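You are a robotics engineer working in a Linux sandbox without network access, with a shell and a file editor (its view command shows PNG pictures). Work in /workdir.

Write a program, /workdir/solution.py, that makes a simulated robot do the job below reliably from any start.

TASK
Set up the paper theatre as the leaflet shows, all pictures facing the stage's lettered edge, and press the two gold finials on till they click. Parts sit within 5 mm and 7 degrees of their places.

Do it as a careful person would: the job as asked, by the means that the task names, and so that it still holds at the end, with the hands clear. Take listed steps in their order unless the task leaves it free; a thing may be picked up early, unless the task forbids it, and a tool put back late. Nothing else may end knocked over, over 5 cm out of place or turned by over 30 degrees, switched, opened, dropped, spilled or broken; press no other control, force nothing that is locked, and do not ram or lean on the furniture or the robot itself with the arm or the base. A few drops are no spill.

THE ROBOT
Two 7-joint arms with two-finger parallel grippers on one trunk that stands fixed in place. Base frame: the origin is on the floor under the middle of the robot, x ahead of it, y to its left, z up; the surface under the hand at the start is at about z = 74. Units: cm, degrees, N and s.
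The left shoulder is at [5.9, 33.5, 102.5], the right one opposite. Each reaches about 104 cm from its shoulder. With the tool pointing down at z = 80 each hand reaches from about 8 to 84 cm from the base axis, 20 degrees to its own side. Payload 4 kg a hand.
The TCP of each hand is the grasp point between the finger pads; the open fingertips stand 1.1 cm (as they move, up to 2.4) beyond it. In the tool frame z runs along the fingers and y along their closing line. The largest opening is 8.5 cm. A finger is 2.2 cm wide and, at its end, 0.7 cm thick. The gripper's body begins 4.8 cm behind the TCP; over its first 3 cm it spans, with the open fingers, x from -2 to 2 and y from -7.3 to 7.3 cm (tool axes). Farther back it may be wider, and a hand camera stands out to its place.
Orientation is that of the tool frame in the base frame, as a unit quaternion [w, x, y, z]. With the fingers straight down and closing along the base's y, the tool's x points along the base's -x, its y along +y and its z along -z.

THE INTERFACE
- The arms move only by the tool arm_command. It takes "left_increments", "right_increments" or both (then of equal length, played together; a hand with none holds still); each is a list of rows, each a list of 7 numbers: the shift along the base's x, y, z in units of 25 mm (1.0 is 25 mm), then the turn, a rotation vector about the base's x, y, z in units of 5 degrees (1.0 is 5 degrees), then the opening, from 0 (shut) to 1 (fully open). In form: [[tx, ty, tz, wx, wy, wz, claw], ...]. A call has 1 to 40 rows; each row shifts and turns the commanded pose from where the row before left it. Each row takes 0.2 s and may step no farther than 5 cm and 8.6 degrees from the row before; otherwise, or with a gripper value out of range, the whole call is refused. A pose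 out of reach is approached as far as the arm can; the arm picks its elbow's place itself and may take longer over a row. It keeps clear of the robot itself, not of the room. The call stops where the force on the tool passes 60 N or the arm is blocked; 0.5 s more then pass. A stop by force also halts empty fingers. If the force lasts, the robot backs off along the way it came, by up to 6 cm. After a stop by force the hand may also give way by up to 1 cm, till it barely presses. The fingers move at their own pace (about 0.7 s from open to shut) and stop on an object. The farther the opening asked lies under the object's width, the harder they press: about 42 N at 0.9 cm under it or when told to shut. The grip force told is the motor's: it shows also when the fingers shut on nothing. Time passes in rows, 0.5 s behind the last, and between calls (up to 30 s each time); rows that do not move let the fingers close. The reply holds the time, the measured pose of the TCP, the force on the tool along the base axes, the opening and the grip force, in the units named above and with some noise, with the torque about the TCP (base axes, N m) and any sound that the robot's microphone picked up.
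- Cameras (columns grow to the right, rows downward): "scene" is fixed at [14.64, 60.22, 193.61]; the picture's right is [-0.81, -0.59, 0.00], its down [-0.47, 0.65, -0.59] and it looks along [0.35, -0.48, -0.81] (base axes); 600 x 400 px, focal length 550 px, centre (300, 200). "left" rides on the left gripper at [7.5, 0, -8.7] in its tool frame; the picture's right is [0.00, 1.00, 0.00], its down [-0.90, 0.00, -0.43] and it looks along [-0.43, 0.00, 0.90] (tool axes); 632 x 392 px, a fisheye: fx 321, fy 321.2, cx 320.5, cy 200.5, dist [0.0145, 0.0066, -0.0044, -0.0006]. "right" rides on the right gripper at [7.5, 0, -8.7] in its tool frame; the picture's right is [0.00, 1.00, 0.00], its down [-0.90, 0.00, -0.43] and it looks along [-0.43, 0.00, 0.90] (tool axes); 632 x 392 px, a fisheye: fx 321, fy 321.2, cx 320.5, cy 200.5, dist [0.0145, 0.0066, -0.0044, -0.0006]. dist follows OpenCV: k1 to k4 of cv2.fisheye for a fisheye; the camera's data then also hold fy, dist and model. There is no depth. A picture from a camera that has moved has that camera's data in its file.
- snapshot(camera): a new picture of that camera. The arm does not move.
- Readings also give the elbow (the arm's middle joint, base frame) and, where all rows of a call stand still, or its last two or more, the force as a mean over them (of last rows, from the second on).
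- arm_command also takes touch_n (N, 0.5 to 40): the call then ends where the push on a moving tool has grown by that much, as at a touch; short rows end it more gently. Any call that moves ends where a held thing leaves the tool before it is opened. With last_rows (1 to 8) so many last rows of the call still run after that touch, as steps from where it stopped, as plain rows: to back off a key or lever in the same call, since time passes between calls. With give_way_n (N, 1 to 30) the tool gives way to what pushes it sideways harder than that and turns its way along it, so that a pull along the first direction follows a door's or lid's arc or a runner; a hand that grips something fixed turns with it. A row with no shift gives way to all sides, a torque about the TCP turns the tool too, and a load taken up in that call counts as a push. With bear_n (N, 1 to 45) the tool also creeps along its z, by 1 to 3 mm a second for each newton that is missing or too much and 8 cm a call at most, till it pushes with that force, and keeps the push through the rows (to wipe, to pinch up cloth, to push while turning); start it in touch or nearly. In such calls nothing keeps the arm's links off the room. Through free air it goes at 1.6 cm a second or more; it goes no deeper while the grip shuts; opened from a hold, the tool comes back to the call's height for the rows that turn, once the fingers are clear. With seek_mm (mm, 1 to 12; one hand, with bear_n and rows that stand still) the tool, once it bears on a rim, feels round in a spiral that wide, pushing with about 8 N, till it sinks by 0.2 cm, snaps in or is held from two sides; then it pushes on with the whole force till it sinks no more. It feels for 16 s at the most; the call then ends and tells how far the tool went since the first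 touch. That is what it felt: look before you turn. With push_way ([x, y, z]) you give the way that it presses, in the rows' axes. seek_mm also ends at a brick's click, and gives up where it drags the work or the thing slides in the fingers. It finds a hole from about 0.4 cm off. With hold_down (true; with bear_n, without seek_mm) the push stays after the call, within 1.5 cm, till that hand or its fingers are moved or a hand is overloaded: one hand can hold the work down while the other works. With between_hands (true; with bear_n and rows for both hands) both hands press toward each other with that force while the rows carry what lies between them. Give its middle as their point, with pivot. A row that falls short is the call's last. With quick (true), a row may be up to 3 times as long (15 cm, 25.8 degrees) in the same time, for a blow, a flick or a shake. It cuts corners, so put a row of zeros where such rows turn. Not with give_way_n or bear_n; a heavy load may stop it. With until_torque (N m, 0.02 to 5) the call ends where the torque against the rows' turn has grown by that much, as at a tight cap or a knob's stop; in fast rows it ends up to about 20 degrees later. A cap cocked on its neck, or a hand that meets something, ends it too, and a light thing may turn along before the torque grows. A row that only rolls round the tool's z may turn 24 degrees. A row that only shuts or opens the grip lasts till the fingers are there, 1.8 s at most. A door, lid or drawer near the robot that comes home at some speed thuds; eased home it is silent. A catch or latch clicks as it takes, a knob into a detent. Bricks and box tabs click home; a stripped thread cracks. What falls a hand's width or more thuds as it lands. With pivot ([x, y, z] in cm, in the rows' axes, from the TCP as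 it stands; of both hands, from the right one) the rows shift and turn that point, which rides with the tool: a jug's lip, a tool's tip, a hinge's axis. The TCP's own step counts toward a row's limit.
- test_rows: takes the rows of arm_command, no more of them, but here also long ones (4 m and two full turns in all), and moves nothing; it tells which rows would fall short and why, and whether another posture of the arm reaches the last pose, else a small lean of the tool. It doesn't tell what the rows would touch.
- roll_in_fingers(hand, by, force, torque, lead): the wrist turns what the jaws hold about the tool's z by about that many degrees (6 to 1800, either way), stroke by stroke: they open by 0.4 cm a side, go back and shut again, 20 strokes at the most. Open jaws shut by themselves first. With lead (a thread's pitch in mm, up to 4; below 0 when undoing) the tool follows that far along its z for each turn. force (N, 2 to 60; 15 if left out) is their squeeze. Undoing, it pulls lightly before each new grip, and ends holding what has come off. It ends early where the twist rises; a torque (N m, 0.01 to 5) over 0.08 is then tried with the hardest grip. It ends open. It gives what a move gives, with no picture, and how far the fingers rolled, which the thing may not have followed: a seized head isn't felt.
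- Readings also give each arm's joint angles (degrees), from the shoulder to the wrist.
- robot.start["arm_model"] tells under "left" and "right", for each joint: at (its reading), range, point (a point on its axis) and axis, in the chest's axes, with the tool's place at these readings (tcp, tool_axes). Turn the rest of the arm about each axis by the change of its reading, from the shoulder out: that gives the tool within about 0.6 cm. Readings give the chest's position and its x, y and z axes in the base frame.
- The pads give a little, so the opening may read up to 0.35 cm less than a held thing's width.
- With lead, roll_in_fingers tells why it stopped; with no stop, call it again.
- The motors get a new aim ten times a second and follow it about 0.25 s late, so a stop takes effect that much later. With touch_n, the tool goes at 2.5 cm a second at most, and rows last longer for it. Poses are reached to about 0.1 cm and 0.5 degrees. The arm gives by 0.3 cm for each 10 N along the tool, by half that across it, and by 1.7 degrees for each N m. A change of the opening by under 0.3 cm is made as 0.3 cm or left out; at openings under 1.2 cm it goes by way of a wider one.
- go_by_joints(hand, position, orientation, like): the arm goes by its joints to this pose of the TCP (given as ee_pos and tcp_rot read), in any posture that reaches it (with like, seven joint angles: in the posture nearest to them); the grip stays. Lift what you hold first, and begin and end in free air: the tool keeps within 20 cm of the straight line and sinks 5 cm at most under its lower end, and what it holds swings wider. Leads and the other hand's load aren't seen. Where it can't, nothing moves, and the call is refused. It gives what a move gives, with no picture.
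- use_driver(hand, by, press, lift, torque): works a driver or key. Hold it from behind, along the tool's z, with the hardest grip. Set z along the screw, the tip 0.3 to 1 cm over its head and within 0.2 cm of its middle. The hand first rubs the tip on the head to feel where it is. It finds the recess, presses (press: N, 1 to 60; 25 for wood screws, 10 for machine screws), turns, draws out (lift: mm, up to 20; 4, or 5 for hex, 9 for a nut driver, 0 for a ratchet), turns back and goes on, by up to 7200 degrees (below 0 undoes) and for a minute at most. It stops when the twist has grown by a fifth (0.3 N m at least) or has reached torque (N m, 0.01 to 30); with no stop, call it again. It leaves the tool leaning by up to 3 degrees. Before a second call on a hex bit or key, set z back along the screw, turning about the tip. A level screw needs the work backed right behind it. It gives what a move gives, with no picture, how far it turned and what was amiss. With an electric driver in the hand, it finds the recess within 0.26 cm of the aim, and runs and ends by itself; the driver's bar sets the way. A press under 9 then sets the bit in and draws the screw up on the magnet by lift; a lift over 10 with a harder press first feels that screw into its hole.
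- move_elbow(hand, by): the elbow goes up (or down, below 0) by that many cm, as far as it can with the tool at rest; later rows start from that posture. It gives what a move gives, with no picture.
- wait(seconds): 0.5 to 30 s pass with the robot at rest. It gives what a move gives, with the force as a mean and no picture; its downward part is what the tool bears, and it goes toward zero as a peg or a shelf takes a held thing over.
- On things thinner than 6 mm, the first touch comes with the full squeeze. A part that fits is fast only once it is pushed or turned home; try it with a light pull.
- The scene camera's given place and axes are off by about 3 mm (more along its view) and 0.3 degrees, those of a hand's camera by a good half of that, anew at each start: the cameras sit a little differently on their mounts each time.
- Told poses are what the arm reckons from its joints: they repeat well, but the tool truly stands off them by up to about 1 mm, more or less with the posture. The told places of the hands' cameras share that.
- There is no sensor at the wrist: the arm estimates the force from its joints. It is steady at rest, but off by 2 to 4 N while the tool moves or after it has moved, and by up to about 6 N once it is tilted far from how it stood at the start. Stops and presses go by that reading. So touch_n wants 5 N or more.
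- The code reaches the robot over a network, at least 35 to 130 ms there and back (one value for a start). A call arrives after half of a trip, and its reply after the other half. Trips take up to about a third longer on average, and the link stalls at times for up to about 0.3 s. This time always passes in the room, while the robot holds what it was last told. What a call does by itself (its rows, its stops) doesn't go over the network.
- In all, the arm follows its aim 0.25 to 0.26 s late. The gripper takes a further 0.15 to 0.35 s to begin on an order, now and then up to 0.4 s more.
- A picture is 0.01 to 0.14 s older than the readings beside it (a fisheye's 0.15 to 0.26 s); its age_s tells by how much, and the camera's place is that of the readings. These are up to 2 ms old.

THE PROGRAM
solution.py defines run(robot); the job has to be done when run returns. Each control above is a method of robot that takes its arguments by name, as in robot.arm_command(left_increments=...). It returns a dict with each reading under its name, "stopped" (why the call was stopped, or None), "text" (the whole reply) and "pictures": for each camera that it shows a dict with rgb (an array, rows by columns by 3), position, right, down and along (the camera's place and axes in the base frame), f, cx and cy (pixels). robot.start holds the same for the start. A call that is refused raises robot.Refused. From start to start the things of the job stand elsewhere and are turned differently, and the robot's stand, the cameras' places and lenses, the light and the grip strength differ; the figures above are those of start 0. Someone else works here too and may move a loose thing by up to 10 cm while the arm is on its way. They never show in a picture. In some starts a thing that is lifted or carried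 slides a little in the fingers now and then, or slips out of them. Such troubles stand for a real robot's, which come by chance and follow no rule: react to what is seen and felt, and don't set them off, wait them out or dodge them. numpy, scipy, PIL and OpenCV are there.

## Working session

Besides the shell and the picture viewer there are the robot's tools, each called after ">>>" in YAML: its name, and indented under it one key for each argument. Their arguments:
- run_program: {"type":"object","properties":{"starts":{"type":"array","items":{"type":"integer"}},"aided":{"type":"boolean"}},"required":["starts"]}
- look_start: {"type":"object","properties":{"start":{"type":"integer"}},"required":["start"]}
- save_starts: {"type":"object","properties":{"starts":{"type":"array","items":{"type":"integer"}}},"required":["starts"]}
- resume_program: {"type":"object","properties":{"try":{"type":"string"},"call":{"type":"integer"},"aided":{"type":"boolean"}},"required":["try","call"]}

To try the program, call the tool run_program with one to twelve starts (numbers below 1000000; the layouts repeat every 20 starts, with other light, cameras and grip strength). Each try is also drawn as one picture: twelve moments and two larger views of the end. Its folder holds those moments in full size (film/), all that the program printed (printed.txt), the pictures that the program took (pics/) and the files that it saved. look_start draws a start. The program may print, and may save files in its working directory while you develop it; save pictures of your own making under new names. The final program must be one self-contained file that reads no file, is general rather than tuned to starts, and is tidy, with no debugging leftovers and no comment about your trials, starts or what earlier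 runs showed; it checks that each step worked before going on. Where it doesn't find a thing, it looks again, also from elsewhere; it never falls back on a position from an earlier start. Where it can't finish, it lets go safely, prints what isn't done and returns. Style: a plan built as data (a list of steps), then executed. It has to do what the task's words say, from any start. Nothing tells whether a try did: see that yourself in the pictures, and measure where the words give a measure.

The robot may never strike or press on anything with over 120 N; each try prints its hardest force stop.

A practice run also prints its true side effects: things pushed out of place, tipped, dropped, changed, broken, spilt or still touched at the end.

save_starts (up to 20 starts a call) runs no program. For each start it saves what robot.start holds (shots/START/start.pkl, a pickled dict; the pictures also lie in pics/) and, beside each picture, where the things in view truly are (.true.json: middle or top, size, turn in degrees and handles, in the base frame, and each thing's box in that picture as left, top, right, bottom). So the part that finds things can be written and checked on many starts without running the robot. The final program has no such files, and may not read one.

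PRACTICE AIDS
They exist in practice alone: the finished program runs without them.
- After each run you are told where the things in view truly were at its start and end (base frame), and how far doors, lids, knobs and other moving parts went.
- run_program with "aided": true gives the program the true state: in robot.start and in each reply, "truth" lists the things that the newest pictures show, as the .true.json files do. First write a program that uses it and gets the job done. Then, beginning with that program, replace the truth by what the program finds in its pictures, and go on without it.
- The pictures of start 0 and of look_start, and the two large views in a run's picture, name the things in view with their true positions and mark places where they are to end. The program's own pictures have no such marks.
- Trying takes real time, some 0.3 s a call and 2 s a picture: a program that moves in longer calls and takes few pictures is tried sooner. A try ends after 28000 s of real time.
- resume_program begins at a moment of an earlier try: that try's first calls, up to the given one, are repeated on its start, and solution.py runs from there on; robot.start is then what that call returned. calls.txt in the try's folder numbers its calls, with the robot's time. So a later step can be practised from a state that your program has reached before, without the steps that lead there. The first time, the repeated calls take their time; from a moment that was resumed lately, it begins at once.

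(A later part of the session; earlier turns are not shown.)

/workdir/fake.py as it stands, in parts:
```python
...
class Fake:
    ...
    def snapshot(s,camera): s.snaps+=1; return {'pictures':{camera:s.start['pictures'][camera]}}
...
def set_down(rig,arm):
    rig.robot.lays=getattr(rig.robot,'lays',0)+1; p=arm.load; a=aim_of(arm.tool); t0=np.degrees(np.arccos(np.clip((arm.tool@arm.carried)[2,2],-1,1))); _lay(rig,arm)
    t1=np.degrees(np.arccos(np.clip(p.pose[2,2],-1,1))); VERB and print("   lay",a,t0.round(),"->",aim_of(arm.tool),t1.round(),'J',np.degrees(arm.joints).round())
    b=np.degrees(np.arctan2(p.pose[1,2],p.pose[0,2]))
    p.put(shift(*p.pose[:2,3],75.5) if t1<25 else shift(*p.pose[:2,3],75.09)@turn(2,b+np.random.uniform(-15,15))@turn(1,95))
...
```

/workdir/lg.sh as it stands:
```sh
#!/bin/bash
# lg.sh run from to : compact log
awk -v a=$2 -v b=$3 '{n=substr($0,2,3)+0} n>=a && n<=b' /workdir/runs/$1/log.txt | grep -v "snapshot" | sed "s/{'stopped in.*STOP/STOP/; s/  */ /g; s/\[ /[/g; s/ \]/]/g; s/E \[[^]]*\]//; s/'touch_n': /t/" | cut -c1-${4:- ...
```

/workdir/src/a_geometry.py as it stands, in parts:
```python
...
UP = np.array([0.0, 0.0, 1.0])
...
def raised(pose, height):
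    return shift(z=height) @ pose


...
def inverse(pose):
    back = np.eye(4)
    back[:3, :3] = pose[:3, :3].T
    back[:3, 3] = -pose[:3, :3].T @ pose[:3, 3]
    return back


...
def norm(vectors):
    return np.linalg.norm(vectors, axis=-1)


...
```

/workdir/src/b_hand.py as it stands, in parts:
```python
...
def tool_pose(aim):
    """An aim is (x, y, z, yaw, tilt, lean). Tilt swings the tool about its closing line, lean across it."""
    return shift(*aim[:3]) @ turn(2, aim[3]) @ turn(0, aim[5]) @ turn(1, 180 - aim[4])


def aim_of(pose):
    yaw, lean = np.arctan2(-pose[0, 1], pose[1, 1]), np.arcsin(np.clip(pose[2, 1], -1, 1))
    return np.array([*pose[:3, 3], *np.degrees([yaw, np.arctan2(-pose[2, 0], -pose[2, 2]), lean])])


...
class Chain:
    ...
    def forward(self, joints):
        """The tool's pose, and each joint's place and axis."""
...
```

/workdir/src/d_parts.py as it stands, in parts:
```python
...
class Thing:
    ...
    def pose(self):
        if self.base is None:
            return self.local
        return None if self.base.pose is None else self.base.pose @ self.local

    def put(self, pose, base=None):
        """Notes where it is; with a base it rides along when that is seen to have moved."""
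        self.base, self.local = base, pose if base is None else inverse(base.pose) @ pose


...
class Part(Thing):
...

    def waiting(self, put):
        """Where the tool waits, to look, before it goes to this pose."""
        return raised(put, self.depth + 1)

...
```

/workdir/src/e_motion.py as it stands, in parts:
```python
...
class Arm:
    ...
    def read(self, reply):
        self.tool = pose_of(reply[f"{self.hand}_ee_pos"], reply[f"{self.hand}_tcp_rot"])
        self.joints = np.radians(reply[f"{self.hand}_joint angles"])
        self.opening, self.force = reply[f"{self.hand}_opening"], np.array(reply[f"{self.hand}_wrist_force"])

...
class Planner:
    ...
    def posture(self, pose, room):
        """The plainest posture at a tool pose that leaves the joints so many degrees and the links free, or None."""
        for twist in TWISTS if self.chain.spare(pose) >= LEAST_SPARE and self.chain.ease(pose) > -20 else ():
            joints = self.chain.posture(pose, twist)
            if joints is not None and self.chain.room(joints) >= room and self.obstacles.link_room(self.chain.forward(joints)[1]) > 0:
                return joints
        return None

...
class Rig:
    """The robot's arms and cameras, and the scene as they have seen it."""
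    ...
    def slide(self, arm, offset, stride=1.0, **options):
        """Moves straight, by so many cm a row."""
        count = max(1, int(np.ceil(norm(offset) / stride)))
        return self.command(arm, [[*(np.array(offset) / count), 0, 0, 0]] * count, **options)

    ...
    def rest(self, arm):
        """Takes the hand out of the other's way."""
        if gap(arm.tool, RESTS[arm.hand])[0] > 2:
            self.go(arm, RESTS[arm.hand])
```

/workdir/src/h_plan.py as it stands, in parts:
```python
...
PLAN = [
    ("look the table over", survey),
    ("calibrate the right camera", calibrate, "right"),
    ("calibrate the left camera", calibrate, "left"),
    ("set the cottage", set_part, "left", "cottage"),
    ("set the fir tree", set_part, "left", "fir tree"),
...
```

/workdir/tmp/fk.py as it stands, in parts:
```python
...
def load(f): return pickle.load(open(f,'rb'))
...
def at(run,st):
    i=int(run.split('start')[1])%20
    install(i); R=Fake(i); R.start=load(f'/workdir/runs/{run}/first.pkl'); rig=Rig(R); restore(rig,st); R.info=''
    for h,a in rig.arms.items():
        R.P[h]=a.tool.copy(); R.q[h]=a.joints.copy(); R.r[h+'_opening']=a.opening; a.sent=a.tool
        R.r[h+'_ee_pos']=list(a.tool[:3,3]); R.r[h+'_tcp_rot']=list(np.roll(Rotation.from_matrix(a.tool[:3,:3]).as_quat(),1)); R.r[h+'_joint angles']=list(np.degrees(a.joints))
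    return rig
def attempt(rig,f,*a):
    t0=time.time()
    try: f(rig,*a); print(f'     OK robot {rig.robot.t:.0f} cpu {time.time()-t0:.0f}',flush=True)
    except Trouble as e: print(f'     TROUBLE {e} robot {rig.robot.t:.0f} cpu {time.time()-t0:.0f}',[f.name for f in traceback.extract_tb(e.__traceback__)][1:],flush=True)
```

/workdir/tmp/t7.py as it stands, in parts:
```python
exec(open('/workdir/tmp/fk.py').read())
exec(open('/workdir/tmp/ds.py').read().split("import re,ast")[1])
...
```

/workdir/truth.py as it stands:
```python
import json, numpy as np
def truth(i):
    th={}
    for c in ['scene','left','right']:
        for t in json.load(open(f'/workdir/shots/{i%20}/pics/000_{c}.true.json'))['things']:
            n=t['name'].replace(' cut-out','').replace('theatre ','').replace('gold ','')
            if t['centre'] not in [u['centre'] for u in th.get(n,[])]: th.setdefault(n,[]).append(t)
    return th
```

```bash
cd /workdir; cat src/b_hand.py | sed -n 45,160p; cat tmp/fk.py; cat mkres.py
```

```text
    known = {}

    def __init__(self, opening):
        a, tip = opening / 2, fingertip(opening)
        drive = np.radians(40) - finger_swing(opening)
        knuckle = (3.06 + 3.15 * np.cos(drive) + 0.38 * np.sin(drive), -8.3 + 3.15 * np.sin(drive) - 0.38 * np.cos(drive))
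        finger = (Boxes.spanning((-0.85, 0.85, a, a + 0.7, tip - 1, tip), (-1.1, 1.1, a, a + 0.7, tip - 1, tip - 0.25),
                                 (-1.1, 1.1, a, a + 1.35, tip - 3.7, tip - 0.65),
                                 (-1.55, 1.55, a + 0.15, a + 1.7, tip - 5.6, tip - 3.7))
                  + strut((a + 2.55, tip - 5.05), knuckle, 1.4, 0.6)
                  + strut((a + 0.9, tip - 4.4), (1.32, -7.7), 1.95, 0.6) + strut((3.06, -8.3), knuckle, 1.2, 0.7))
        self.fingers = finger + finger.moved(turn(2, 180))
        self.body = Boxes.spanning((-2, 2, -3.5, 3.5, -8, -4.8), (-3.8, 3.8, -4.4, 4.4, -15, -7.8),
                                   (-4.7, 4.7, -4.7, 4.7, -35, -15), (3, 11, -2.6, 2.6, -14, -7),
                                   (0, 9.5, -5, 5, -21, -14))
        self.boxes = self.fingers + self.body
        self.points = self.boxes.outline(2.5)

    @classmethod
    def at(cls, opening):
        opening = round(float(np.clip(opening, 0, 8.5)), 1)
        if opening not in cls.known:
            cls.known[opening] = cls(opening)
        return cls.known[opening]


class Chain:
    """An arm's joints. It follows a tool pose with the least joint motion, as the robot does."""

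    def __init__(self, model, chest):
        self.zero, self.limits = np.radians(model["at"]), np.radians(model["range"])
        self.limits[5, 0] = np.radians(6)       # a straight wrist would swing the elbow out
        self.points, self.axes = apply(chest, model["point"]), unit(np.array(model["axis"]) @ chest[:3, :3].T)
        self.tool = chest @ pose_from_axes(model["tcp"], model["tool_axes"])
        self.cross = np.array([np.cross(np.eye(3), axis) for axis in self.axes])
        self.shoulder, self.roll_sense = self.points[1], -np.sign(self.axes[6] @ self.tool[:3, 2])
        self.wrist = apply(inverse(self.tool), self.points[5])
        self.upper, self.lower = norm(self.points[3] - self.points[1]), norm(self.points[5] - self.points[3])
        self.length = self.upper + self.lower

    def forward(self, joints):
        """The tool's pose, and each joint's place and axis."""
        angles = (joints - self.zero)[:, None, None]
        moves = np.tile(np.eye(4), (7, 1, 1))
        moves[:, :3, :3] += np.sin(angles) * self.cross + (1 - np.cos(angles)) * self.cross @ self.cross
        moves[:, :3, 3] = self.points - (moves[:, :3, :3] @ self.points[..., None])[..., 0]
        for index in range(1, 7):
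            moves[index] = moves[index - 1] @ moves[index]
        places = (moves[:, :3, :3] @ self.points[..., None])[..., 0] + moves[:, :3, 3]
        return moves[6] @ self.tool, places, (moves[:, :3, :3] @ self.axes[..., None])[..., 0]

    def spare(self, pose):
        """How much farther the arm could stretch at this tool pose."""
        return self.length - norm(apply(pose, self.wrist) - self.shoulder)

    def bends(self, pose):
        """About how the joints but the last would stand at this tool pose, with the elbow up."""
        stretch = apply(pose, self.wrist) - self.shoulder
        span, line = min(norm(stretch), self.length - 1e-3), unit(stretch)
        side = unit(np.cross(UP, line))
        along = (span ** 2 + self.upper ** 2 - self.lower ** 2) / (2 * span)
        elbow = along * line + np.sqrt(max(self.upper ** 2 - along ** 2, 0)) * np.cross(line, side)
        forearm, way, sense = unit(stretch - elbow), pose[:3, 2], self.axes[0, 2]
        return np.array([sense * np.arctan2(line[1], line[0]), np.arctan2(elbow @ np.cross(side, UP), elbow[2]), 0,
                         np.arccos(unit(elbow) @ forearm), -sense * np.arctan2(way @ side, way @ np.cross(side, forearm)),
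                         np.arccos(way @ forearm), 0])

    def ease(self, pose):
        """About how many degrees elbow and wrist would have left at this tool pose, with the elbow up."""
        joints = self.bends(pose)[3:6]
        return np.degrees(min((self.limits[3:6, 1] - np.abs(joints)).min(), joints[2] - self.limits[5, 0]))

    def posture(self, pose, twist):
        """The joints at this tool pose with the elbow up, but for so much twist of the upper arm; or None."""
        joints = self.bends(pose)
        joints[[2, 6]] = np.radians([twist, -self.roll_sense * yaw_of(inverse(self.forward(joints)[0]) @ pose)])
        joints = self.follow(joints, pose, np.arange(7) != 2)[0]
        return None if joints is None else np.radians(wrap(np.degrees(joints)))

    def drawn_in(self, pose, spare):
        """The pose, leant by up to 8 degrees and then moved toward the shoulder till the arm has so much to spare."""
        for _ in range(2):
            excess, stretch = spare - self.spare(pose), apply(inverse(pose), self.shoulder) - self.wrist
            if excess <= 0:
                return pose
            axis = np.cross(self.wrist, unit(stretch))
            pose = pose @ nudge((0, 0, 0, *unit(axis) * min(4, np.degrees(excess / norm(axis)))))
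        stretch = apply(pose, self.wrist) - self.shoulder
        excess = norm(stretch[:2]) - np.sqrt(max((self.length - spare) ** 2 - stretch[2] ** 2, 0))
        return shift(*(-max(excess, 0) * unit(stretch[:2]))) @ pose

    def follow(self, joints, pose, free=True):
        """The joints after a short move of the free ones to this pose (None if it isn't reached) and the joints' places."""
        for _ in range(12):
            tool, places, axes = self.forward(joints)
            error = np.concatenate([(pose[:3, 3] - tool[:3, 3]) / 100, np.radians(rotvec(pose @ inverse(tool)))])
            if np.abs(error).max() < 8e-4:
                return joints, places
            jacobian = free * np.concatenate([np.cross(axes, tool[:3, 3] - places) / 100, axes], 1).T
            change = jacobian.T @ np.linalg.solve(jacobian @ jacobian.T + 2e-5 * np.eye(6), error)
            joints = joints + change * min(1.0, 0.15 / np.abs(change).max())
        return None, places

    def room(self, joints):
        """How many degrees the joints have left, the elbow's stretch apart."""
        left = np.minimum(joints - self.limits[:, 0], self.limits[:, 1] - joints)
        left[3] = self.limits[3, 1] - joints[3] if joints[3] > self.limits[3, 0] else 0.0
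        return np.degrees(left.min())


def along_links(places):
    """Points along the upper arm and the forearm."""
    return np.concatenate([np.linspace(places[1], places[3], 7)[2:-1], np.linspace(places[3], places[5], 6)])
"""fake robot set to a saved state"""
import sys,os,re,ast
ARGS=sys.argv[1:]
exec(open('/workdir/fake.py').read().split("if __name__")[0])
exec(open('/workdir/src/z_debug.py').read().split("def state_of")[1].split("class Spy")[0].join(["def state_of",""]))
exec(open('/workdir/tmp/why.py').read())
def load(f): return pickle.load(open(f,'rb'))
def calls(run): return sorted(int(f[-8:-4]) for f in glob.glob(f'/workdir/runs/{run}/s[0-9]*.pkl'))
_seize=seize
def seize(rig,arm,part,hold):
    rig.robot.thick=hold.pinch or part.thickness; _seize(rig,arm,part,hold)
    print('     seize',arm.hand,aim_of(hold.take),'pinch',round(hold.pinch,1),'merit',round(hold.merit,1),'grip',aim_of(hold.grip))
pick_up=_shut
_mp=match_poses
def match_poses(edges,poses,views,*a,**k):
    if sys._getframe(1).f_code.co_name=='inspect_load':
        held=sys._getframe(1).f_locals['held']; return -np.array([gap(p,held)[0]+gap(p,held)[1] for p in poses])
    return _mp(edges,poses,views,*a,**k)
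_go=Rig.go
def go(self,arm,*goals):
    try: return _go(self,arm,*goals)
    except Trouble:
        if os.environ.get('WHY'):
            print('goals',len(goals))
            for g in goals[:int(os.environ['WHY'])]: why(self,arm,g,2)
        raise
Rig.go=go
def at(run,st):
    i=int(run.split('start')[1])%20
    install(i); R=Fake(i); R.start=load(f'/workdir/runs/{run}/first.pkl'); rig=Rig(R); restore(rig,st); R.info=''
    for h,a in rig.arms.items():
        R.P[h]=a.tool.copy(); R.q[h]=a.joints.copy(); R.r[h+'_opening']=a.opening; a.sent=a.tool
        R.r[h+'_ee_pos']=list(a.tool[:3,3]); R.r[h+'_tcp_rot']=list(np.roll(Rotation.from_matrix(a.tool[:3,:3]).as_quat(),1)); R.r[h+'_joint angles']=list(np.degrees(a.joints))
    return rig
def attempt(rig,f,*a):
    t0=time.time()
    try: f(rig,*a); print(f'     OK robot {rig.robot.t:.0f} cpu {time.time()-t0:.0f}',flush=True)
    except Trouble as e: print(f'     TROUBLE {e} robot {rig.robot.t:.0f} cpu {time.time()-t0:.0f}',[f.name for f in traceback.extract_tb(e.__traceback__)][1:],flush=True)
"""mkres.py run call [step] : writes tmp/res.py, the program's state at that call"""
import sys,pickle,base64,glob,zlib,numpy as np
run,c=sys.argv[1:3]
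f=glob.glob(f'/workdir/runs/{run}/step*_c{int(c):04d}.pkl')
st=pickle.load(open(f[0],'rb')) if f else pickle.load(open(f'/workdir/runs/{run}/s{int(c):04d}.pkl','rb'))['state']
if len(sys.argv)>3: st['step']=int(sys.argv[3])
first=pickle.load(open(f'/workdir/runs/{run}/first.pkl','rb')); first.pop('truth',None)
for p in first['pictures'].values(): p['rgb']=np.zeros_like(p['rgb'])
st['first']=first
open('/workdir/tmp/res.py','w').write(f"\nRESUME = pickle.loads(zlib.decompress(base64.b64decode({base64.b64encode(zlib.compress(pickle.dumps(st,2)))!r})))\n")
print('step',st['step'],'call',st['call'])
```

```bash
cd /workdir; ./lg.sh 021_start109 296 400 200 | grep -v "fit gold_balls" | head -90
```

```text
[296 722] arm_ r 4 [73.93 -3.95 97.08 -122.25 -29.9 -0.2] F [3.5 1.8 1.2] op 2.12 40.9  
[297 724] arm_ r 7 {t8} [73.95 -3.98 95.72 -122.27 -29.99 -0.15] F [3.9 0.3 0.9] op 2.08 41.1  
[298 728] arm_ r 26 {t22} [74.4 -3.77 95.56 -122.49 -31.29 0.91] F [4.3 -0.6 1.8] op 2.08 40.8  {'heard': 'snap'} STOP stopped in row 15 (right hand): the force on the tool changed by as much as was a
[299 729] arm_ r 1 [74.37 -3.78 95.41 -122.51 -31.38 0.96] F [3. 1. -0.4] op 2.72 0.1  
[300 732] arm_ r 12 [63.45 -12.03 99.14 -92.74 -20.2 -0.32] F [3.5 0.7 0.2] op 2.72 0.1  
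[301 732] fit track slab share 0.69 n 696 moved [-0.08 -0.06 0.] [0. 0. -0.1] at [59.52 -2.13 77.] 27.6 
[301 732] fit measure first finial share 0.86 n 18 moved [0.03 0.07 -0.18] [-0.01 0. -0.] at [74.34 -3.28 93.92] 27.6 [(301, [70.5, -24.0, 76.6], -18.0, 95), (301, [74.3, -3.2, 93.9], -177.0, 0)]
[301 732] STEP 17 press_finial right second finial cpu 68
[302 734] arm_ r 1 [63.42 -12.02 99.1 -92.26 -20.2 -0.24] F [3.4 -0.6 -0.2] op 8.52 0.0  
[303 736] arm_ r 8 [68.41 -26.81 82.79 -92.17 -19.97 0.19] F [2.6 -0.8 0.2] op 8.52 0.0  
[305 737] arm_ r 3 [68.8 -30.02 82.41 -92.17 -19.97 0.19] F [3.3 1.3 1.3] op 8.52 0.1  
[306 737] fit measure_finial slab share 0.80 n 45 moved [-0.01 0.02 0.04] [0. 0. 0.] at [70.57 -24.23 76.31] 0.0 
[306 737] fit measure_finial slab share 0.75 n 42 moved [-0.04 0.02 -0.02] [0. 0. 0.] at [70.54 -24.21 76.67] 0.0 
[306 737] fit measure_finial second finial share 0.97 n 85 moved [0.04 0. 0.04] [-4.83 -4.57 -0.] at [70.54 -24.24 76.62] 87.7 [(306, [70.5, -24.0, 76.6], -18.0, 95), (306, [74.3, -3.2, 93.9], -177.0,
[306 737] fit measure_finial second finial share 0.77 n 68 moved [0.04 -0.01 0.02] [1.76 -14.62 0.] at [70.53 -24.21 76.62] 98.4 [(306, [70.5, -24.0, 76.6], -18.0, 95), (306, [74.3, -3.2, 93.9], -177.
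[306 737] fit measure_finial second finial share 0.88 n 79 moved [0.05 0.02 0.03] [0.37 14.99 0.] at [70.56 -24.25 76.63] -84.6 [(306, [70.5, -24.0, 76.6], -18.0, 95), (306, [74.3, -3.2, 93.9], -177.0
[306 737] fit measure_finial second finial share 0.92 n 81 moved [0.05 0.01 0.04] [7.74 -1.9 0.] at [70.56 -24.24 76.62] -79.3 [(306, [70.5, -24.0, 76.6], -18.0, 95), (306, [74.3, -3.2, 93.9], -177.0,
[306 737] fit measure_finial second finial share 0.46 n 26 moved [-0.14 0.03 -0.] [0. 0. 0.] at [70.43 -24.2 77.1] 0.0 [(306, [70.5, -24.0, 76.6], -18.0, 95), (306, [74.3, -3.2, 93.9], -177.0, 0)]
[307 740] arm_ r 1 [68.79 -30. 82.4 -92.17 -19.97 0.19] F [3.2 1.4 1.2] op 3.36 0.0  
[308 750] go_b r 0 J [-4. 61. 1. 52. -26. 73. -72.] [70.62 -24.98 82.36 94.93 23.85 -0.21] F [3.5 -1. -0.5] op 3.36 0.0  
[309 751] arm_ r 2 [70.61 -24.99 82.34 94.93 23.85 -0.21] F [3.4 -1. -0.5] op 3.36 0.1  
[310 751] fit check_unmoved second finial share 0.97 n 37 moved [0. -0.01 0.] [0. 0. 0.] at [70.52 -24.24 76.62] 87.7 [(310, [70.5, -24.0, 76.6], -18.0, 95), (310, [74.3, -3.2, 93.9], -177.0, 0)]
[311 753] arm_ r 2 {t12} [70.6 -25.08 78.38 94.97 24.29 0.34] F [2.5 -0.6 1.5] op 3.36 0.1  
[312 754] arm_ r 1 [70.59 -25.08 78.37 94.97 24.29 0.34] F [2.2 -0.6 1.3] op 2.12 40.4  
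[313 755] arm_ r 3 [70.64 -25.05 80.37 94.98 24.21 0.42] F [3.1 -0.2 -0.4] op 2.12 41.0  
[314 760] arm_ r 9 [42.63 -25.07 80.36 94.97 24.29 0.34] F [1.8 1.2 0.2] op 2.12 40.8  
[314 760] TROUBLE a move was refused: it found no way there; nothing moved
[315 770] go_b r 0 J [-10. 4. -5. 102. 0. 74. 125.] [39.03 -35.95 104.98 -59.9 -0. 0.] F [1.8 0.2 0.] op 2.12 40.8  
[316 773] arm_ l 10 [52.06 17. 103.98 -0. 4.81 0.] F [0.6 1.3 -0.7] op 1.48 0.0  
[317 774] arm_ l 1 [52.03 17.01 104.05 -0. 4.81 0.] F [0.1 1.3 -0.5] op 8.52 0.1  
[319 774] STEP 17 press_finial right second finial cpu 74
[320 779] arm_ l 10 [39.94 39.99 104.98 60. -0.06 -0.1] F [0.9 -1.8 -1.] op 8.52 0.0  
[321 785] go_b r 0 J [-12. 74. -17. 80. -11. 94. 158.] [33.71 -22.69 78.2 -23.94 -71.9 0.18] F [3.7 -2. 4.5] op 2.12 40.3  
[322 787] arm_ r 5 {t8} [33.65 -22.73 76.38 -23.97 -71.31 0.14] F [2.5 1.4 5.8] op 2.12 40.5  
[323 788] arm_ r 1 [33.65 -22.73 76.39 -23.89 -71.38 0.03] F [2.8 1.2 5.7] op 2.84 0.0  
[324 789] arm_ r 2 [33.67 -22.75 78.22 -23.93 -71.99 0.16] F [2.2 0.4 3.4] op 2.84 0.1  
[325 790] arm_ r 1 [33.67 -22.75 78.23 -23.93 -71.99 0.16] F [2.4 0.4 3.3] op 8.52 0.0  
[326 794] go_b r 0 J [5. 8. -4. 92. 1. 80. 142.] [42.43 -27.8 107.78 -29.07 0.03 -0.11] F [1.4 0.5 -1.5] op 8.52 0.1  
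[327 798] go_b r 0 J [26. 29. -2. 120. 1. 31. 127.] [38.2 -16.05 81.42 -23.79 0.09 0.14] F [3. 1.2 -1.4] op 8.52 0.0  
[329 800] arm_ r 8 [41.49 -23.25 78.19 -23.7 -40.15 -0.06] F [2.3 -1.3 -0.7] op 8.52 0.1  
[330 800] fit measure_finial slab share 0.77 n 43 moved [-0.03 0.17 0.29] [0. 0. 0.] at [32.44 -21.94 75.49] 0.0 
[330 800] fit measure_finial slab share 0.21 n 12 moved [0. 0.02 -0.] [0. 0. 0.] at [32.44 -21.92 75.09] 0.0 
[330 800] fit measure_finial second finial share 0.30 n 23 moved [-0.01 -0.03 -0.01] [5.36 -7.27 0.] at [32.43 -21.95 75.09] -0.7 [(330, [32.4, -21.9, 75.3], -33.0, 0), (330, [74.3, -3.2, 93.9], -177.
[330 800] fit measure_finial second finial share 0.27 n 21 moved [0.02 0.02 0.04] [4.03 -13.65 -0.] at [32.41 -21.88 75.08] 104.1 [(330, [32.4, -21.9, 75.3], -33.0, 0), (330, [74.3, -3.2, 93.9], -177.
[330 800] fit measure_finial second finial share 0.31 n 24 moved [0.01 -0.06 0.01] [1.6 -17.33 -0.] at [32.44 -21.98 75.08] -13.0 [(330, [32.4, -21.9, 75.3], -33.0, 0), (330, [74.3, -3.2, 93.9], -177.
[330 800] fit measure_finial second finial share 0.21 n 18 moved [-0.04 0.01 0.] [0.62 0.42 -0.] at [32.41 -21.91 75.11] -32.5 [(330, [32.4, -21.9, 75.3], -33.0, 0), (330, [74.3, -3.2, 93.9], -177.0, 
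[330 800] fit measure_finial second finial share 0.99 n 66 moved [-0.01 0.01 -0.] [0. 0. 0.] at [32.43 -21.93 75.5] 0.0 [(330, [32.4, -21.9, 75.3], -33.0, 0), (330, [74.3, -3.2, 93.9], -177.0, 0)]
[331 804] arm_ r 1 [41.49 -23.25 78.2 -23.7 -40.15 -0.06] F [2.4 -1.5 -0.7] op 3.44 0.0  
[332 806] arm_ r 11 [32.8 -22.28 81.06 -45.1 -20.03 -0.09] F [4.3 1.8 0.5] op 3.44 0.1  
[333 806] fit check_unmoved second finial share 0.93 n 26 moved [-0. -0.01 0.] [0. 0. 0.] at [32.42 -21.94 75.5] 0.0 [(333, [32.4, -21.9, 75.3], -33.0, 0), (333, [74.3, -3.2, 93.9], -177.0, 0)]
[334 809] arm_ r 4 {t12} [32.83 -22.29 77.06 -45.03 -20.16 -0.12] F [3.8 1.9 -0.5] op 3.44 0.0  
[335 810] arm_ r 1 [32.82 -22.29 77.07 -45.03 -20.16 -0.12] F [3.7 1.8 -0.5] op 2.08 41.0  
[336 812] arm_ r 3 [32.78 -22.33 79.09 -45.03 -20.16 -0.12] F [0.1 -0.6 -0.8] op 2.08 40.7  
[337 815] go_b r 0 J [-6. 22. -12. 124. -27. 36. 110.] LIKEOFF [38.5 -20.23 86.34 -86.99 -19.87 0.2] F [1.5 0.3 0.6] op 0.0 30.1  {'stopped (right hand)': 'the held thing left the tool; the commanded 
[337 815] TROUBLE the second finial slipped out of the fingers
[338 818] arm_ r 14 [51.97 -18.96 103.96 0.21 5.04 -0.35] F [2.3 1.4 2.6] op 0.0 30.0  
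[339 820] arm_ r 1 [51.96 -18.96 103.95 0.21 5.04 -0.35] F [2.3 1.4 2.6] op 8.52 0.1  
[340 822] arm_ l 10 [51.96 17.03 103.98 -0.01 5.16 -0.23] F [-1. 1.8 0.3] op 8.52 0.0  
[343 822] STEP 17 press_finial right second finial cpu 83
[344 829] arm_ l 10 [40. 40.01 104.94 60.26 -0.21 -0.14] F [0.7 -2.5 -0.6] op 8.52 0.1  
[345 831] go_b r 0 J [-16. 34. -31. 72. 17. 78. 166.] [58. -32.06 100.07 0.11 0.11 -0.] F [0.9 0.8 -2.3] op 8.52 0.0  
[347 849] go_b r 0 J [11. 42. 31. 60. -25. 69. -163.] [71.97 -35.98 99.98 0.24 14.93 0.08] F [1.2 1.7 -2.2] op 8.52 0.0  
[349 852] arm_ r 10 [57.97 -41.97 99.98 60.16 -0.1 0.06] F [0.9 1.1 0.6] op 8.52 0.1  
[351 863] go_b r 0 J [13. 46. -2. 45. 1. 89. 105.] [65.94 -17.98 99.95 -60.16 -0.1 -0.06] F [1.6 0.8 2.1] op 8.52 0.0  
[353 867] go_b r 0 J [-23. 33. -2. 112. 2. 35. 140.] [43.98 -48. 80.88 -60.16 -0.26 -0.02] F [2. 2. -1.4] op 8.52 0.1  
[355 881] go_b r 0 J [-33. 28. 0. 126. -1. 26. 19.] [34. -51.23 80.62 164.94 -0.1 -0.13] F [2.6 3.3 0.4] op 8.52 0.0  
[356 881] fit measure_finial slab share 0.88 n 49 moved [0.11 0.09 0.21] [0. 0. 0.] at [34.05 -47.71 75.05] 0.0 
[356 881] fit measure_finial slab share 0.88 n 49 moved [0.01 -0. -0.02] [0. 0. 0.] at [34.06 -47.71 75.07] 0.0 
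[356 881] fit measure_finial second finial share 1.00 n 81 moved [0. 0. -0.] [-3.13 5.68 -0.] at [34.06 -47.71 75.07] 19.1 [(356, [33.9, -47.8, 75.0], 155.0, 80), (356, [74.3, -3.2, 93.9], -177.0, 0)]
[356 881] fit measure_finial second finial share 1.00 n 83 moved [0.02 0.01 0.] [3.91 -11.8 0.] at [34.06 -47.7 75.05] 24.9 [(356, [33.9, -47.8, 75.0], 155.0, 80), (356, [74.3, -3.2, 93.9], -177.0, 0)
[356 881] fit measure_finial second finial share 0.68 n 59 moved [0.01 0. 0.] [-1.64 2.46 -0.] at [34.06 -47.71 75.06] -164.9 [(356, [33.9, -47.8, 75.0], 155.0, 80), (356, [74.3, -3.2, 93.9], -177.0, 
[356 881] fit measure_finial second finial share 1.00 n 79 moved [0.01 0.01 -0.] [16.15 -1.4 0.] at [34.05 -47.7 75.06] 38.8 [(356, [33.9, -47.8, 75.0], 155.0, 80), (356, [74.3, -3.2, 93.9], -177.0, 0
[356 881] fit measure_finial second finial share 0.28 n 19 moved [-0.17 -0.04 0.01] [0. 0. 0.] at [33.88 -47.75 75.51] 0.0 [(356, [33.9, -47.8, 75.0], 155.0, 80), (356, [74.3, -3.2, 93.9], -177.0, 0)]
[357 883] arm_ r 1 [34. -51.23 80.61 165.05 0.01 -0.11] F [2.7 3.4 0.3] op 3.4 0.2  
[358 886] arm_ r 10 [34.49 -47.51 80.69 -156.57 15.76 0.14] F [0.6 0.7 0.2] op 3.4 0.1  
[359 886] fit check_unmoved second finial share 1.00 n 33 moved [-0.01 -0.04 0.] [0. 0. 0.] at [34.07 -47.74 75.07] 24.9 [(359, [33.9, -47.8, 75.0], 155.0, 80), (359, [74.3, -3.2, 93.9], -177.0, 0)]
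[360 888] arm_ r 3 {t12} [34.45 -47.54 76.65 -156.54 16.24 0.15] F [1.7 0.9 -1.1] op 3.4 0.1  
[361 890] arm_ r 1 [34.45 -47.54 76.67 -156.56 16.22 0.04] F [1.9 1.3 -0.9] op 2.12 41.0  
[362 891] arm_ r 3 [34.48 -47.51 78.67 -156.54 16.24 0.15] F [2. 1.5 0.5] op 2.12 40.7  
[363 893] arm_ r 3 [34.46 -47.5 82.17 -156.54 16.24 0.15] F [1.2 0.1 -1.6] op 2.12 40.8  
[363 893] TROUBLE a move was refused: it found no way there; nothing moved
[364 899] go_b r 0 J [-12. 4. -7. 102. 1. 74. 124.] [39.01 -35.98 105.05 -60.26 0.21 -0.14] F [2.5 0.9 -0.4] op 2.12 40.5  
[365 902] arm_ l 10 [51.98 16.99 103.94 0.22 5.16 -0.12] F [-0.5 3.1 -1.2] op 8.52 0.0  
[367 902] STEP 17 press_finial right second finial cpu 97
[368 907] arm_ l 10 [39.97 40.03 105.01 60.16 -0.04 0.16] F [0.3 -0.7 -0.1] op 8.52 0.1  
[368 907] TROUBLE a move was refused: it found no way there; nothing moved
[369 911] arm_ l 10 [52.05 17.07 103.99 0.01 5.16 0.11] F [-0.2 1.8 0.] op 8.52 0.0  
[371 911] STEP 17 press_finial right second finial cpu 100
[372 916] arm_ l 10 [40. 39.99 105.03 60.1 -0.14 0.21] F [-0.2 0.6 -1.] op 8.52 0.0  
[372 916] TROUBLE a move was refused: it found no way there; nothing moved
```

```bash
cd /workdir; grep -n -i "refus\|no way" runs/021_start109/calls.txt | cut -c1-330; grep -c go_by runs/021_start1*/calls.txt; grep -l "refused" runs/02*/log.txt; sed -n 313,316p runs/021_start109/calls.txt | cut -c1-300; cat tmp/why.py | head -40
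```

```text
runs/021_start104/calls.txt:48
runs/021_start107/calls.txt:39
runs/021_start108/calls.txt:67
runs/021_start109/calls.txt:59
runs/021_start114/calls.txt:30
runs/021_start117/calls.txt:45
runs/021_start109/log.txt
313 755.4 s arm_command
314 760.0 s arm_command
315 770.1 s go_by_joints
316 772.8 s arm_command
def why(rig,arm,goal,most=3):
    P=rig.planner(arm); c=arm.chain; ob=P.obstacles
    print('from',aim_of(arm.tool),'J',np.degrees(arm.joints).round(),'clear',round(P.clearance(arm.tool),2),'link',round(ob.link_room(c.forward(arm.joints)[1]),1),'to',aim_of(goal),'clear',round(P.clearance(goal),2),'spare',round(c.spare(goal),1))
    for tw in TWISTS[:3]:
        q=c.posture(goal,tw); print('  twist',tw,None if q is None else (np.degrees(q).round(),round(c.room(q)),round(ob.link_room(c.forward(q)[1]),1)))
    q=P.posture(goal,8)
    if q is None: return
    s=''
    for up in (0,):
        for out,back in detours(aim_of(arm.tool),aim_of(goal)):
            a=P.glide(arm.joints,out,min(TIGHT,P.clearance(arm.tool)-.05),ROOMY); b=P.glide(q,back,TIGHT,ROOMY)
            s+='x' if not a and not b else 'o' if not a else 'b' if not b else 's' if c.spare(b[0][-1])<1.5 else 'Y' if P.can_leap(a[1],b[1]) else 'l'
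        s+=' '
    print('  ',s)
```

```bash
cd /workdir; cat fake.py | head -90
```

```text
"""Offline planning test: a kinematic robot, truth instead of vision."""
import sys, glob, pickle, time, traceback
sys.path.insert(0,'/workdir')
from truth import truth
for f in sorted(glob.glob('/workdir/src/[a-h]_*.py')): exec(compile(open(f).read(),f,'exec'))
np.set_printoptions(precision=1,suppress=True,linewidth=200)
WALLS={4:-57,11:-57.5,14:-59,17:-60,3:-61,1:-62,13:-61,7:-61}
class Fake:
    class Refused(Exception): pass
    def __init__(s,i):
        s.start=pickle.load(open(f'/workdir/shots/{i}/start.pkl','rb')); s.r={k:v for k,v in s.start.items() if k not in('pictures',)}
        s.ch={h:Chain(s.start['arm_model'][h],pose_from_axes(s.start['chest position'],s.start['chest axes'])) for h in HANDS}
        s.P={h:pose_of(s.r[h+'_ee_pos'],s.r[h+'_tcp_rot']) for h in HANDS}; s.q={h:np.radians(s.r[h+'_joint angles']) for h in HANDS}
        s.t=0; s.thick=0.3; s.snaps=0
    def arm_command(s,**kw):
        for h in HANDS:
            rows=kw.get(h+'_increments')
            if rows is None: continue
            assert 1<=len(rows)<=40
            for r in (rows[:1] if len(rows)>20 and kw.get('touch_n',0)>20 else rows):
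                r=np.array(r); assert norm(r[:3])<=2 and norm(r[3:6])*5<=8.6 and 0<=r[6]<=1
                P=nudge([0,0,0,*r[3:6]*5])@s.P[h]; P[:3,3]=s.P[h][:3,3]+r[:3]*2.5; s.P[h]=P
                q,_=s.ch[h].follow(s.q[h],P)
                if q is None: print('   !! IK fail',h,aim_of(P))
                else: s.q[h]=q
                s.t+=max(.2,norm(r[:3]) if 'touch_n' in kw else 0)
            if abs(rows[-1][6]*8.5-s.r[h+'_opening'])>.5 and len(rows)==1: s.t+=.8
            s.r[h+'_ee_pos']=list(s.P[h][:3,3]); s.r[h+'_tcp_rot']=list(np.roll(Rotation.from_matrix(s.P[h][:3,:3]).as_quat(),1))
            s.r[h+'_joint angles']=list(np.degrees(s.q[h])); s.r[h+'_opening']=max(rows[-1][6]*8.5,s.thick)
        s.t+=.6; return dict(s.r,stopped='touch' if kw.get('touch_n',0)>20 else None,heard='snap' if kw.get('touch_n',0)>20 else None)
    def go_by_joints(s,hand,position,orientation,like):
        h=hand; q=np.radians(like); s.t+=np.degrees(np.abs(q-s.q[h])).max()/20+.7; s.q[h]=q; s.P[h]=pose_of(position,orientation); s.elb=getattr(s,'elb',0)+1
        s.r[h+'_ee_pos']=position; s.r[h+'_tcp_rot']=orientation; s.r[h+'_joint angles']=like
        return dict(s.r,stopped=None)
    def snapshot(s,camera): s.snaps+=1; return {'pictures':{camera:s.start['pictures'][camera]}}
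def true_scene(scene,i):
    T=truth(i); st=T['stage'][0]; out={scene.stage:placed(*st['centre'][:2],77,st['yaw'])}
    for b,n,o in ((scene.boards[0],'toadstool',(4,-11)),(scene.boards[1],'snail',(-8.5,-8))):
        t=T[n][0]; out[b]=placed(*t['centre'][:2],75.6,t['yaw'])@shift(-o[0],-o[1])
    return out
_room,_fit=find_room,fit_pose
def install(i):
    G=globals()
    G['find_slabs']=lambda scene,views:true_scene(scene,i)
    def fr(scene,views):
        G['fit_pose']=_fit; _room(scene,views); G['fit_pose']=lambda e,pose,*a,**k:Fit(pose,100,100)
        end=WALLS.get(i,-63); scene.wall=end+np.clip(-58-end,.5,2)
        if scene.leaflet.pose is None: print('no leaflet')
    G['find_room']=fr
    G['fit_pose']=lambda e,pose,*a,**k:Fit(pose,100,100)
    FIN=[]
    for t in truth(i)['finial']:
        b=np.radians(t['yaw']); FIN.append(shift(*t['centre'][:2],(75.6 if t['centre'][2]>76 else 74)+(1.5 if t['tilt']==0 else 1.09))@turn(2,np.random.RandomState(i+len(FIN)+SEED).uniform(0,360))@turn(1,t['tilt']))
    done=set()
    def spot(rig,views):
        for n,p in zip(FINIALS,FIN):
            if n not in done: done.add(n); rig.scene.parts[n].put(p)
    G['spot_finials']=spot
    G['measure_finial']=lambda rig,part,views,m: part.pose if part.pose is not None else rig.arms['right'].tool@rig.arms['right'].carried
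    G['log']=lambda *a:None
    G['fit_mount']=lambda e,pose,v,m:(m,Fit(pose,100,100))
_shut=pick_up
def pick_up(rig,arm,part,hold):
    rig.robot.thick=part.thickness; _shut(rig,arm,part,hold); rig.robot.info=f"take {aim_of(hold.take)} grip z{hold.grip[2,3]:.1f} spare {arm.chain.spare(hold.take):.1f} room {rig.obstacles(arm).clearance(hold.take,part.thickness+PLAY):.2f}"
_let=let_go
def let_go(rig,arm,base):
    rig.robot.info+=f" | put {aim_of(arm.tool)} spare {arm.chain.spare(arm.tool):.1f} room {rig.obstacles(arm).clearance(arm.tool,arm.load.thickness+PLAY):.2f} J {np.degrees(arm.joints).round()}"; rig.robot.thick=.3; _let(rig,arm,base)
_lay=set_down
def set_down(rig,arm):
    rig.robot.lays=getattr(rig.robot,'lays',0)+1; p=arm.load; a=aim_of(arm.tool); t0=np.degrees(np.arccos(np.clip((arm.tool@arm.carried)[2,2],-1,1))); _lay(rig,arm)
    t1=np.degrees(np.arccos(np.clip(p.pose[2,2],-1,1))); VERB and print("   lay",a,t0.round(),"->",aim_of(arm.tool),t1.round(),'J',np.degrees(arm.joints).round())
    b=np.degrees(np.arctan2(p.pose[1,2],p.pose[0,2]))
    p.put(shift(*p.pose[:2,3],75.5) if t1<25 else shift(*p.pose[:2,3],75.09)@turn(2,b+np.random.uniform(-15,15))@turn(1,95))
measure_peg=lambda part,view,place:place
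Finial.in_fingers=Post.in_fingers=lambda s,v,p:p
import os
VERB=sys.argv[1:2]==['v']
SEED=int(os.environ.get('SEED',0)); FIRST=int(os.environ.get('FIRST',0))
def trial(i,verbose):
    install(i); R=Fake(i); rig=Rig(R); t0=time.time(); bad=[]
    for k,(_,action,*a) in enumerate(PLAN):
        if 2<k<FIRST:
            if len(a)>1: p=rig.scene.parts[a[1]]; p.put(rig.scene.place_of(p),rig.scene.stage)
            continue
        t=time.time(); R.info=''
        try: action(rig,*a)
        except Trouble as e:
            bad.append(f'{a}: {e}'); print('   TROUBLE',a,e,R.info)
            if len(a)>1:
                rig.arms[a[0]].load=None; p=rig.scene.parts[a[1]]; p.put(rig.scene.place_of(p),rig.scene.stage); R.thick=.3
```

```bash
cd /workdir; python3 - <<'E'
import re
s=open('fake.py').read()
if 'def wait' not in s:
    s=s.replace("    def snapshot(s,camera)","    def wait(s,seconds): s.t+=seconds; return dict(s.r,stopped=None)\n    def snapshot(s,camera)")
    open('fake.py','w').write(s)
E
cat > tmp/t6.py <<'E'
exec(open('/workdir/tmp/fk.py').read())
run='021_start109'
_leap=Rig.leap
def leap(self,arm,pose,joints):
    q0=arm.joints; zs=[];st=arm.chain.forward(q0)[0][:3,3]; en=pose[:3,3]
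    ps=np.array([arm.chain.forward(q0+(joints-q0)*t)[0][:3,3] for t in np.linspace(0,1,30)])
    print('LEAP',arm.hand,np.degrees(q0).round(),'->',np.degrees(joints).round(),aim_of(pose),'minz',ps[:,2].min().round(1),'aside',max(norm(np.linspace(st,en,40)-p).min() for p in ps).round(1))
    _leap(self,arm,pose,joints)
Rig.leap=leap
for c in (367,319):
    rig=at(run,load(f'/workdir/runs/{run}/s{c:04d}.pkl')['state']); rig.robot.thick=2.12
    attempt(rig,lambda rig: set_down(rig,rig.arms['right']))
st=load(f'/workdir/runs/{run}/s0310.pkl')['state']
for c,tool,q in ((310,None,None),(359,None,None)):
    rig=at(run,load(f'/workdir/runs/{run}/s{c:04d}.pkl')['state']); rig.robot.thick=2.12
    a=rig.arms['right']; p=rig.scene.parts['second finial']
    rig.slide(a,-4*UP); a.load=p; a.carried=inverse(a.tool)@p.pose; p.put(None); a.asked=0; rig.slide(a,2*UP)
    attempt(rig,lambda rig: set_down(rig,rig.arms['right']))
print(np.degrees(a.chain.limits).T)
E
python3 tmp/t6.py; grep -h "go_b" runs/02[01]*/log.txt | grep -c . ; grep -h "go_b" runs/02[01]*/log.txt | grep LIKEOFF | cut -c1-150
```

```text
LEAP right [-12.   4.  -7. 102.   1.  74. 124.] -> [  20.   69.   15.   83.    3.   93. -163.] [ 33.4 -33.4  78.2  24.  -66.    0. ] minz 78.2 aside 3.0
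     OK robot 19 cpu 1
LEAP right [-10.   4.  -5. 102.   0.  74. 125.] -> [-10.  73. -15.  80. -12.  95. 159.] [ 33.7 -22.7  78.2 -24.  -72.    0. ] minz 78.2 aside 3.3
     OK robot 8 cpu 1
LEAP right [-12.  35.  -8. 119. -34.  35. -49.] -> [-11.  72. -15.  81. -12.  95. 159.] [ 33.6 -22.7  79.6 -24.  -72.    0. ] minz 78.9 aside 3.5
     OK robot 21 cpu 2
LEAP right [-19.  30.  -2. 118.  16.  45.  28.] -> [ -5.  69. -31.  84.  26. 105. 165.] [ 33.4 -33.4  82.2  24.  -66.    0. ] minz 80.6 aside 1.7
     OK robot 17 cpu 1
[[-175. -126. -175.    2. -175.    6. -175.]
 [ 175.  126.  175.  145.  175.  117.  175.]]
296
[140   323] go_b r 0 J [31. 63. 15. 51. 21. 87. 59.] LIKEOFF [ 63.67 -24.14  85.2  -94.52  40.01  -1.03] F [-1.   1.5  0.5] op 0.0 21.2 E [ 38. -14. 1
[337   815] go_b r 0 J [ -6.  22. -12. 124. -27.  36. 110.] LIKEOFF [ 38.5  -20.23  86.34 -86.99 -19.87   0.2 ] F [1.5 0.3 0.6] op 0.0 30.1 E [ 22. -3
```

```bash
cd /workdir; python3 mkres.py 021_start109 367; cat > tmp/x6.py <<'E'

def exp(rig):
    arm=rig.arms['right']; rig.rest(rig.arms['left'])
    home,hq=arm.tool.copy(),arm.joints.copy()
    def tryit(tag,aim,twist):
        pose=tool_pose(aim); q=arm.chain.posture(pose,twist)
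        try:
            rig.leap(arm,pose,q); print(tag,aim,np.degrees(q).round(),'OK',np.degrees(arm.joints).round()); return True
        except Trouble as e: print(tag,aim,np.degrees(q).round(),'REFUSED'); return False
    def back():
        try: rig.leap(arm,home,hq)
        except Trouble as e: print('back refused'); raise
    for tw in (15,30):
        for z in (78.2,80,83,88,95):
            if tryit('a',(33.4,-33.4,z,24,-66,0),tw): back(); break
    for z in (78.2,80,83,88,95):
        if tryit('b',(33.4,-33.4,z,24,-66,0),-30): back(); break
    for z in (80.4,83,86,90,96):
        tryit('c0',(42.63,-25.07,z,94.97,24.29,0),0)
        if tryit('c',(33.6,-22.7,z-0.8,-24,-72,0),-15): break
PLAN[:]=[('x',exp)]*18
ATTEMPTS=1
E
./build.sh src/z_debug.py tmp/res.py tmp/x6.py; cat build.sh
```

```text
step 17 call 367
#!/bin/bash
# build.sh [extra files...]: joins the sources into solution.py
cd /workdir && cat src/[a-h]_*.py "$@" > solution.py && python3 -m py_compile solution.py
```

>>> resume_program:
  try: "021_start109"
  call: 367
  aided: true

```text
start 109: the program ran to its end; ended at 996 s after 10 calls; force stops 0; side effects: none; picture: runs/022_start109/film.png
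truly, at the start (base frame, cm): theatre stage middle [59.5, -2.1, 75.5], turned 28.0 degrees; sky backdrop cut-out middle [72.4, 33.5, 82.6], turned -84.0 degrees; apple tree cut-out middle [73.0, -26.4, 80.7], turned -88.0 degrees; cottage cut-out middle [65.1, 26.1, 79.5], turned -84.0 degrees; fir tree cut-out middle [63.9, 37.1, 80.8], turned -84.0 degrees; pink flower cut-out middle [64.6, -26.7, 78.9], turned -88.0 degrees; sunflower cut-out middle [57.1, 34.8, 78.9], turned -84.0 degrees; tulip cut-out middle [58.3, 24.4, 78.8], turned -84.0 degrees; toadstool cut-out middle [50.9, 27.1, 77.2], turned -84.0 degrees; snail cut-out middle [56.1, -26.9, 77.1], turned -88.0 degrees; theatre post middle [74.9, -35.4, 83.9], turned -88.0 degrees; theatre post middle [67.9, -35.6, 83.9], turned -88.0 degrees; theatre arch middle [64.6, -43.5, 79.1], turned -178.0 degrees; gold finial middle [70.5, -24.0, 76.6], turned -18.0 degrees; gold finial middle [49.6, -27.5, 76.6], turned -108.0 degrees; arch parts board middle [64.4, -35.2, 75.4], turned -88.0 degrees
truly, at the end (base frame, cm): theatre stage middle [59.5, -2.1, 75.5], turned 28.0 degrees; sky backdrop cut-out middle [55.8, 5.1, 84.0], turned 28.0 degrees; apple tree cut-out middle [51.2, -1.6, 82.1], turned 28.0 degrees; cottage cut-out middle [57.5, 1.7, 80.9], turned 28.0 degrees; fir tree cut-out middle [63.9, 5.1, 82.2], turned 28.0 degrees; pink flower cut-out middle [53.6, -5.3, 80.3], turned 28.0 degrees; sunflower cut-out middle [65.6, 1.0, 80.3], turned 28.0 degrees; tulip cut-out middle [59.6, -2.3, 80.2], turned 28.0 degrees; toadstool cut-out middle [65.4, -4.3, 78.6], turned 28.0 degrees; snail cut-out middle [58.0, -8.2, 78.5], turned 28.0 degrees; theatre post middle [52.1, -14.9, 84.3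], turned -92.0 degrees; theatre post middle [74.2, -3.2, 84.3], turned -93.0 degrees; theatre arch middle [63.2, -9.0, 93.9], turned 28.0 degrees; gold finial middle [34.6, -29.6, 75.0], turned 158.0 degrees; gold finial middle [74.3, -3.2, 93.9], turned -177.0 degrees; arch parts board middle [64.4, -35.2, 75.4], turned -88.0 degrees
a (33.4, -33.4, 78.2, 24, -66, 0) [  20.   69.   15.   83.    3.   93. -163.] REFUSED
a (33.4, -33.4, 80, 24, -66, 0) [  20.   66.   15.   84.    3.   95. -163.] OK [  20.   66.   15.   84.    3.   94. -163.]
a (33.4, -33.4, 78.2, 24, -66, 0) [  29.   71.   30.   84.   -6.   94. -152.] OK [  30.   72.   32.   84.   -7.   94. -151.]
b (33.4, -33.4, 78.2, 24, -66, 0) [ -5.  73. -30.  82.  28. 102. 165.] OK [ -5.  73. -30.  82.  28. 102. 165.]
c0 (42.63, -25.07, 80.4, 94.97, 24.29, 0) [ -7.  35.   0. 119. -40.  39. -43.] OK [ -7.  35.   0. 119. -40.  39. -43.]
c (33.6, -22.7, 79.60000000000001, -24, -72, 0) [-10.  72. -15.  81. -13.  95. 159.] OK [-12.  72. -18.  81. -10.  95. 156.]
The theatre is set up.
[377   996] END cpu 1
```

```bash
cd /workdir; ./lg.sh 022_start109 360 400 260
```

```text
[367 0] STEP 17 exp cpu 1
[368 908] arm_ l 10 [40.07 40.02 105.03 59.49 0.21 0.14] F [0.6 -0.8 -0.2] op 8.52 0.0  
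[369 923] go_b r 0 J [20. 69. 15. 83. 3. 93. -163.] [33.42 -33.37 78.23 23.95 -66.05 0.01] F [0.7 0.7 1.2] op 0.0 32.2  
[369 923] TROUBLE the second finial slipped out of the fingers
[370 924] go_b r 0 J [20. 66. 15. 84. 3. 94. -163.] [33.38 -33.4 80.01 23.95 -65.89 -0.02] F [1.4 -0.8 3.2] op 0.0 32.3  
[371 939] go_b r 0 J [-13. 4. -8. 102. 1. 74. 124.] [39. -35.98 105.05 -60.51 -0. 0.] F [1.2 0.3 0.] op 0.0 31.8  
[372 954] go_b r 0 J [30. 72. 32. 84. -7. 94. -151.] [33.4 -33.39 78.21 24.3 -65.78 0.05] F [1.4 -0.2 3.3] op 0.0 32.0  
[373 968] go_b r 0 J [-10. 4. -5. 102. 0. 74. 125.] [39.03 -35.98 104.99 -60.26 0.06 -0.1] F [1.2 1.9 -0.4] op 0.0 31.4  
[374 972] go_b r 0 J [-5. 73. -30. 82. 28. 102. 165.] [33.43 -33.38 78.17 24.22 -65.95 0.02] F [1.5 1.7 3.] op 0.0 31.7  
[375 976] go_b r 0 J [-14. 4. -9. 101. 0. 74. 125.] [39. -36.02 105. -60.1 -0.16 0.04] F [1.1 0.8 0.1] op 0.0 31.6  
[376 985] go_b r 0 J [-7. 35. 0. 119. -40. 39. -43.] [42.63 -25.09 80.41 94.98 23.94 0.02] F [2.5 1.8 1.6] op 0.0 32.1  
[377 996] go_b r 0 J [-12. 72. -18. 81. -10. 95. 156.] [33.62 -22.68 79.62 -24.13 -72.03 0.01] F [3.9 0.6 2.8] op 0.0 31.7  
[377 996] END cpu 1
```

```bash
cd /workdir; cat > tmp/x6.py <<'E'

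def exp(rig):
    arm=rig.arms['right']; rig.rest(rig.arms['left'])
    _leap=Rig.leap
    def leap(self,arm,pose,joints):
        print('leap',aim_of(pose),np.degrees(arm.joints).round(1),np.degrees(joints).round(1),'det',np.linalg.det(pose[:3,:3]))
        for tag,p,q in [('same',pose,joints),('again',pose,joints)]+[(f'dz{d}',raised(pose,d),joints) for d in (0.05,0.3,1,2,4,8)]+[(f'tw{t}',pose,arm.chain.posture(pose,t)) for t in (0,-15,15,30,-30)]:
            try:
                _leap(self,arm,p,q); print(tag,'OK',np.degrees(arm.joints).round()); raise SystemError
            except Trouble as e:
                print(tag,e)
                if 'slipped' in str(e): raise SystemError
    Rig.leap=leap
    try: set_down(rig,arm)
    except SystemError: pass
PLAN[:]=[('x',exp)]*18
ATTEMPTS=1
E
./build.sh src/z_debug.py tmp/res.py tmp/x6.py
```

```text
(no output)
```

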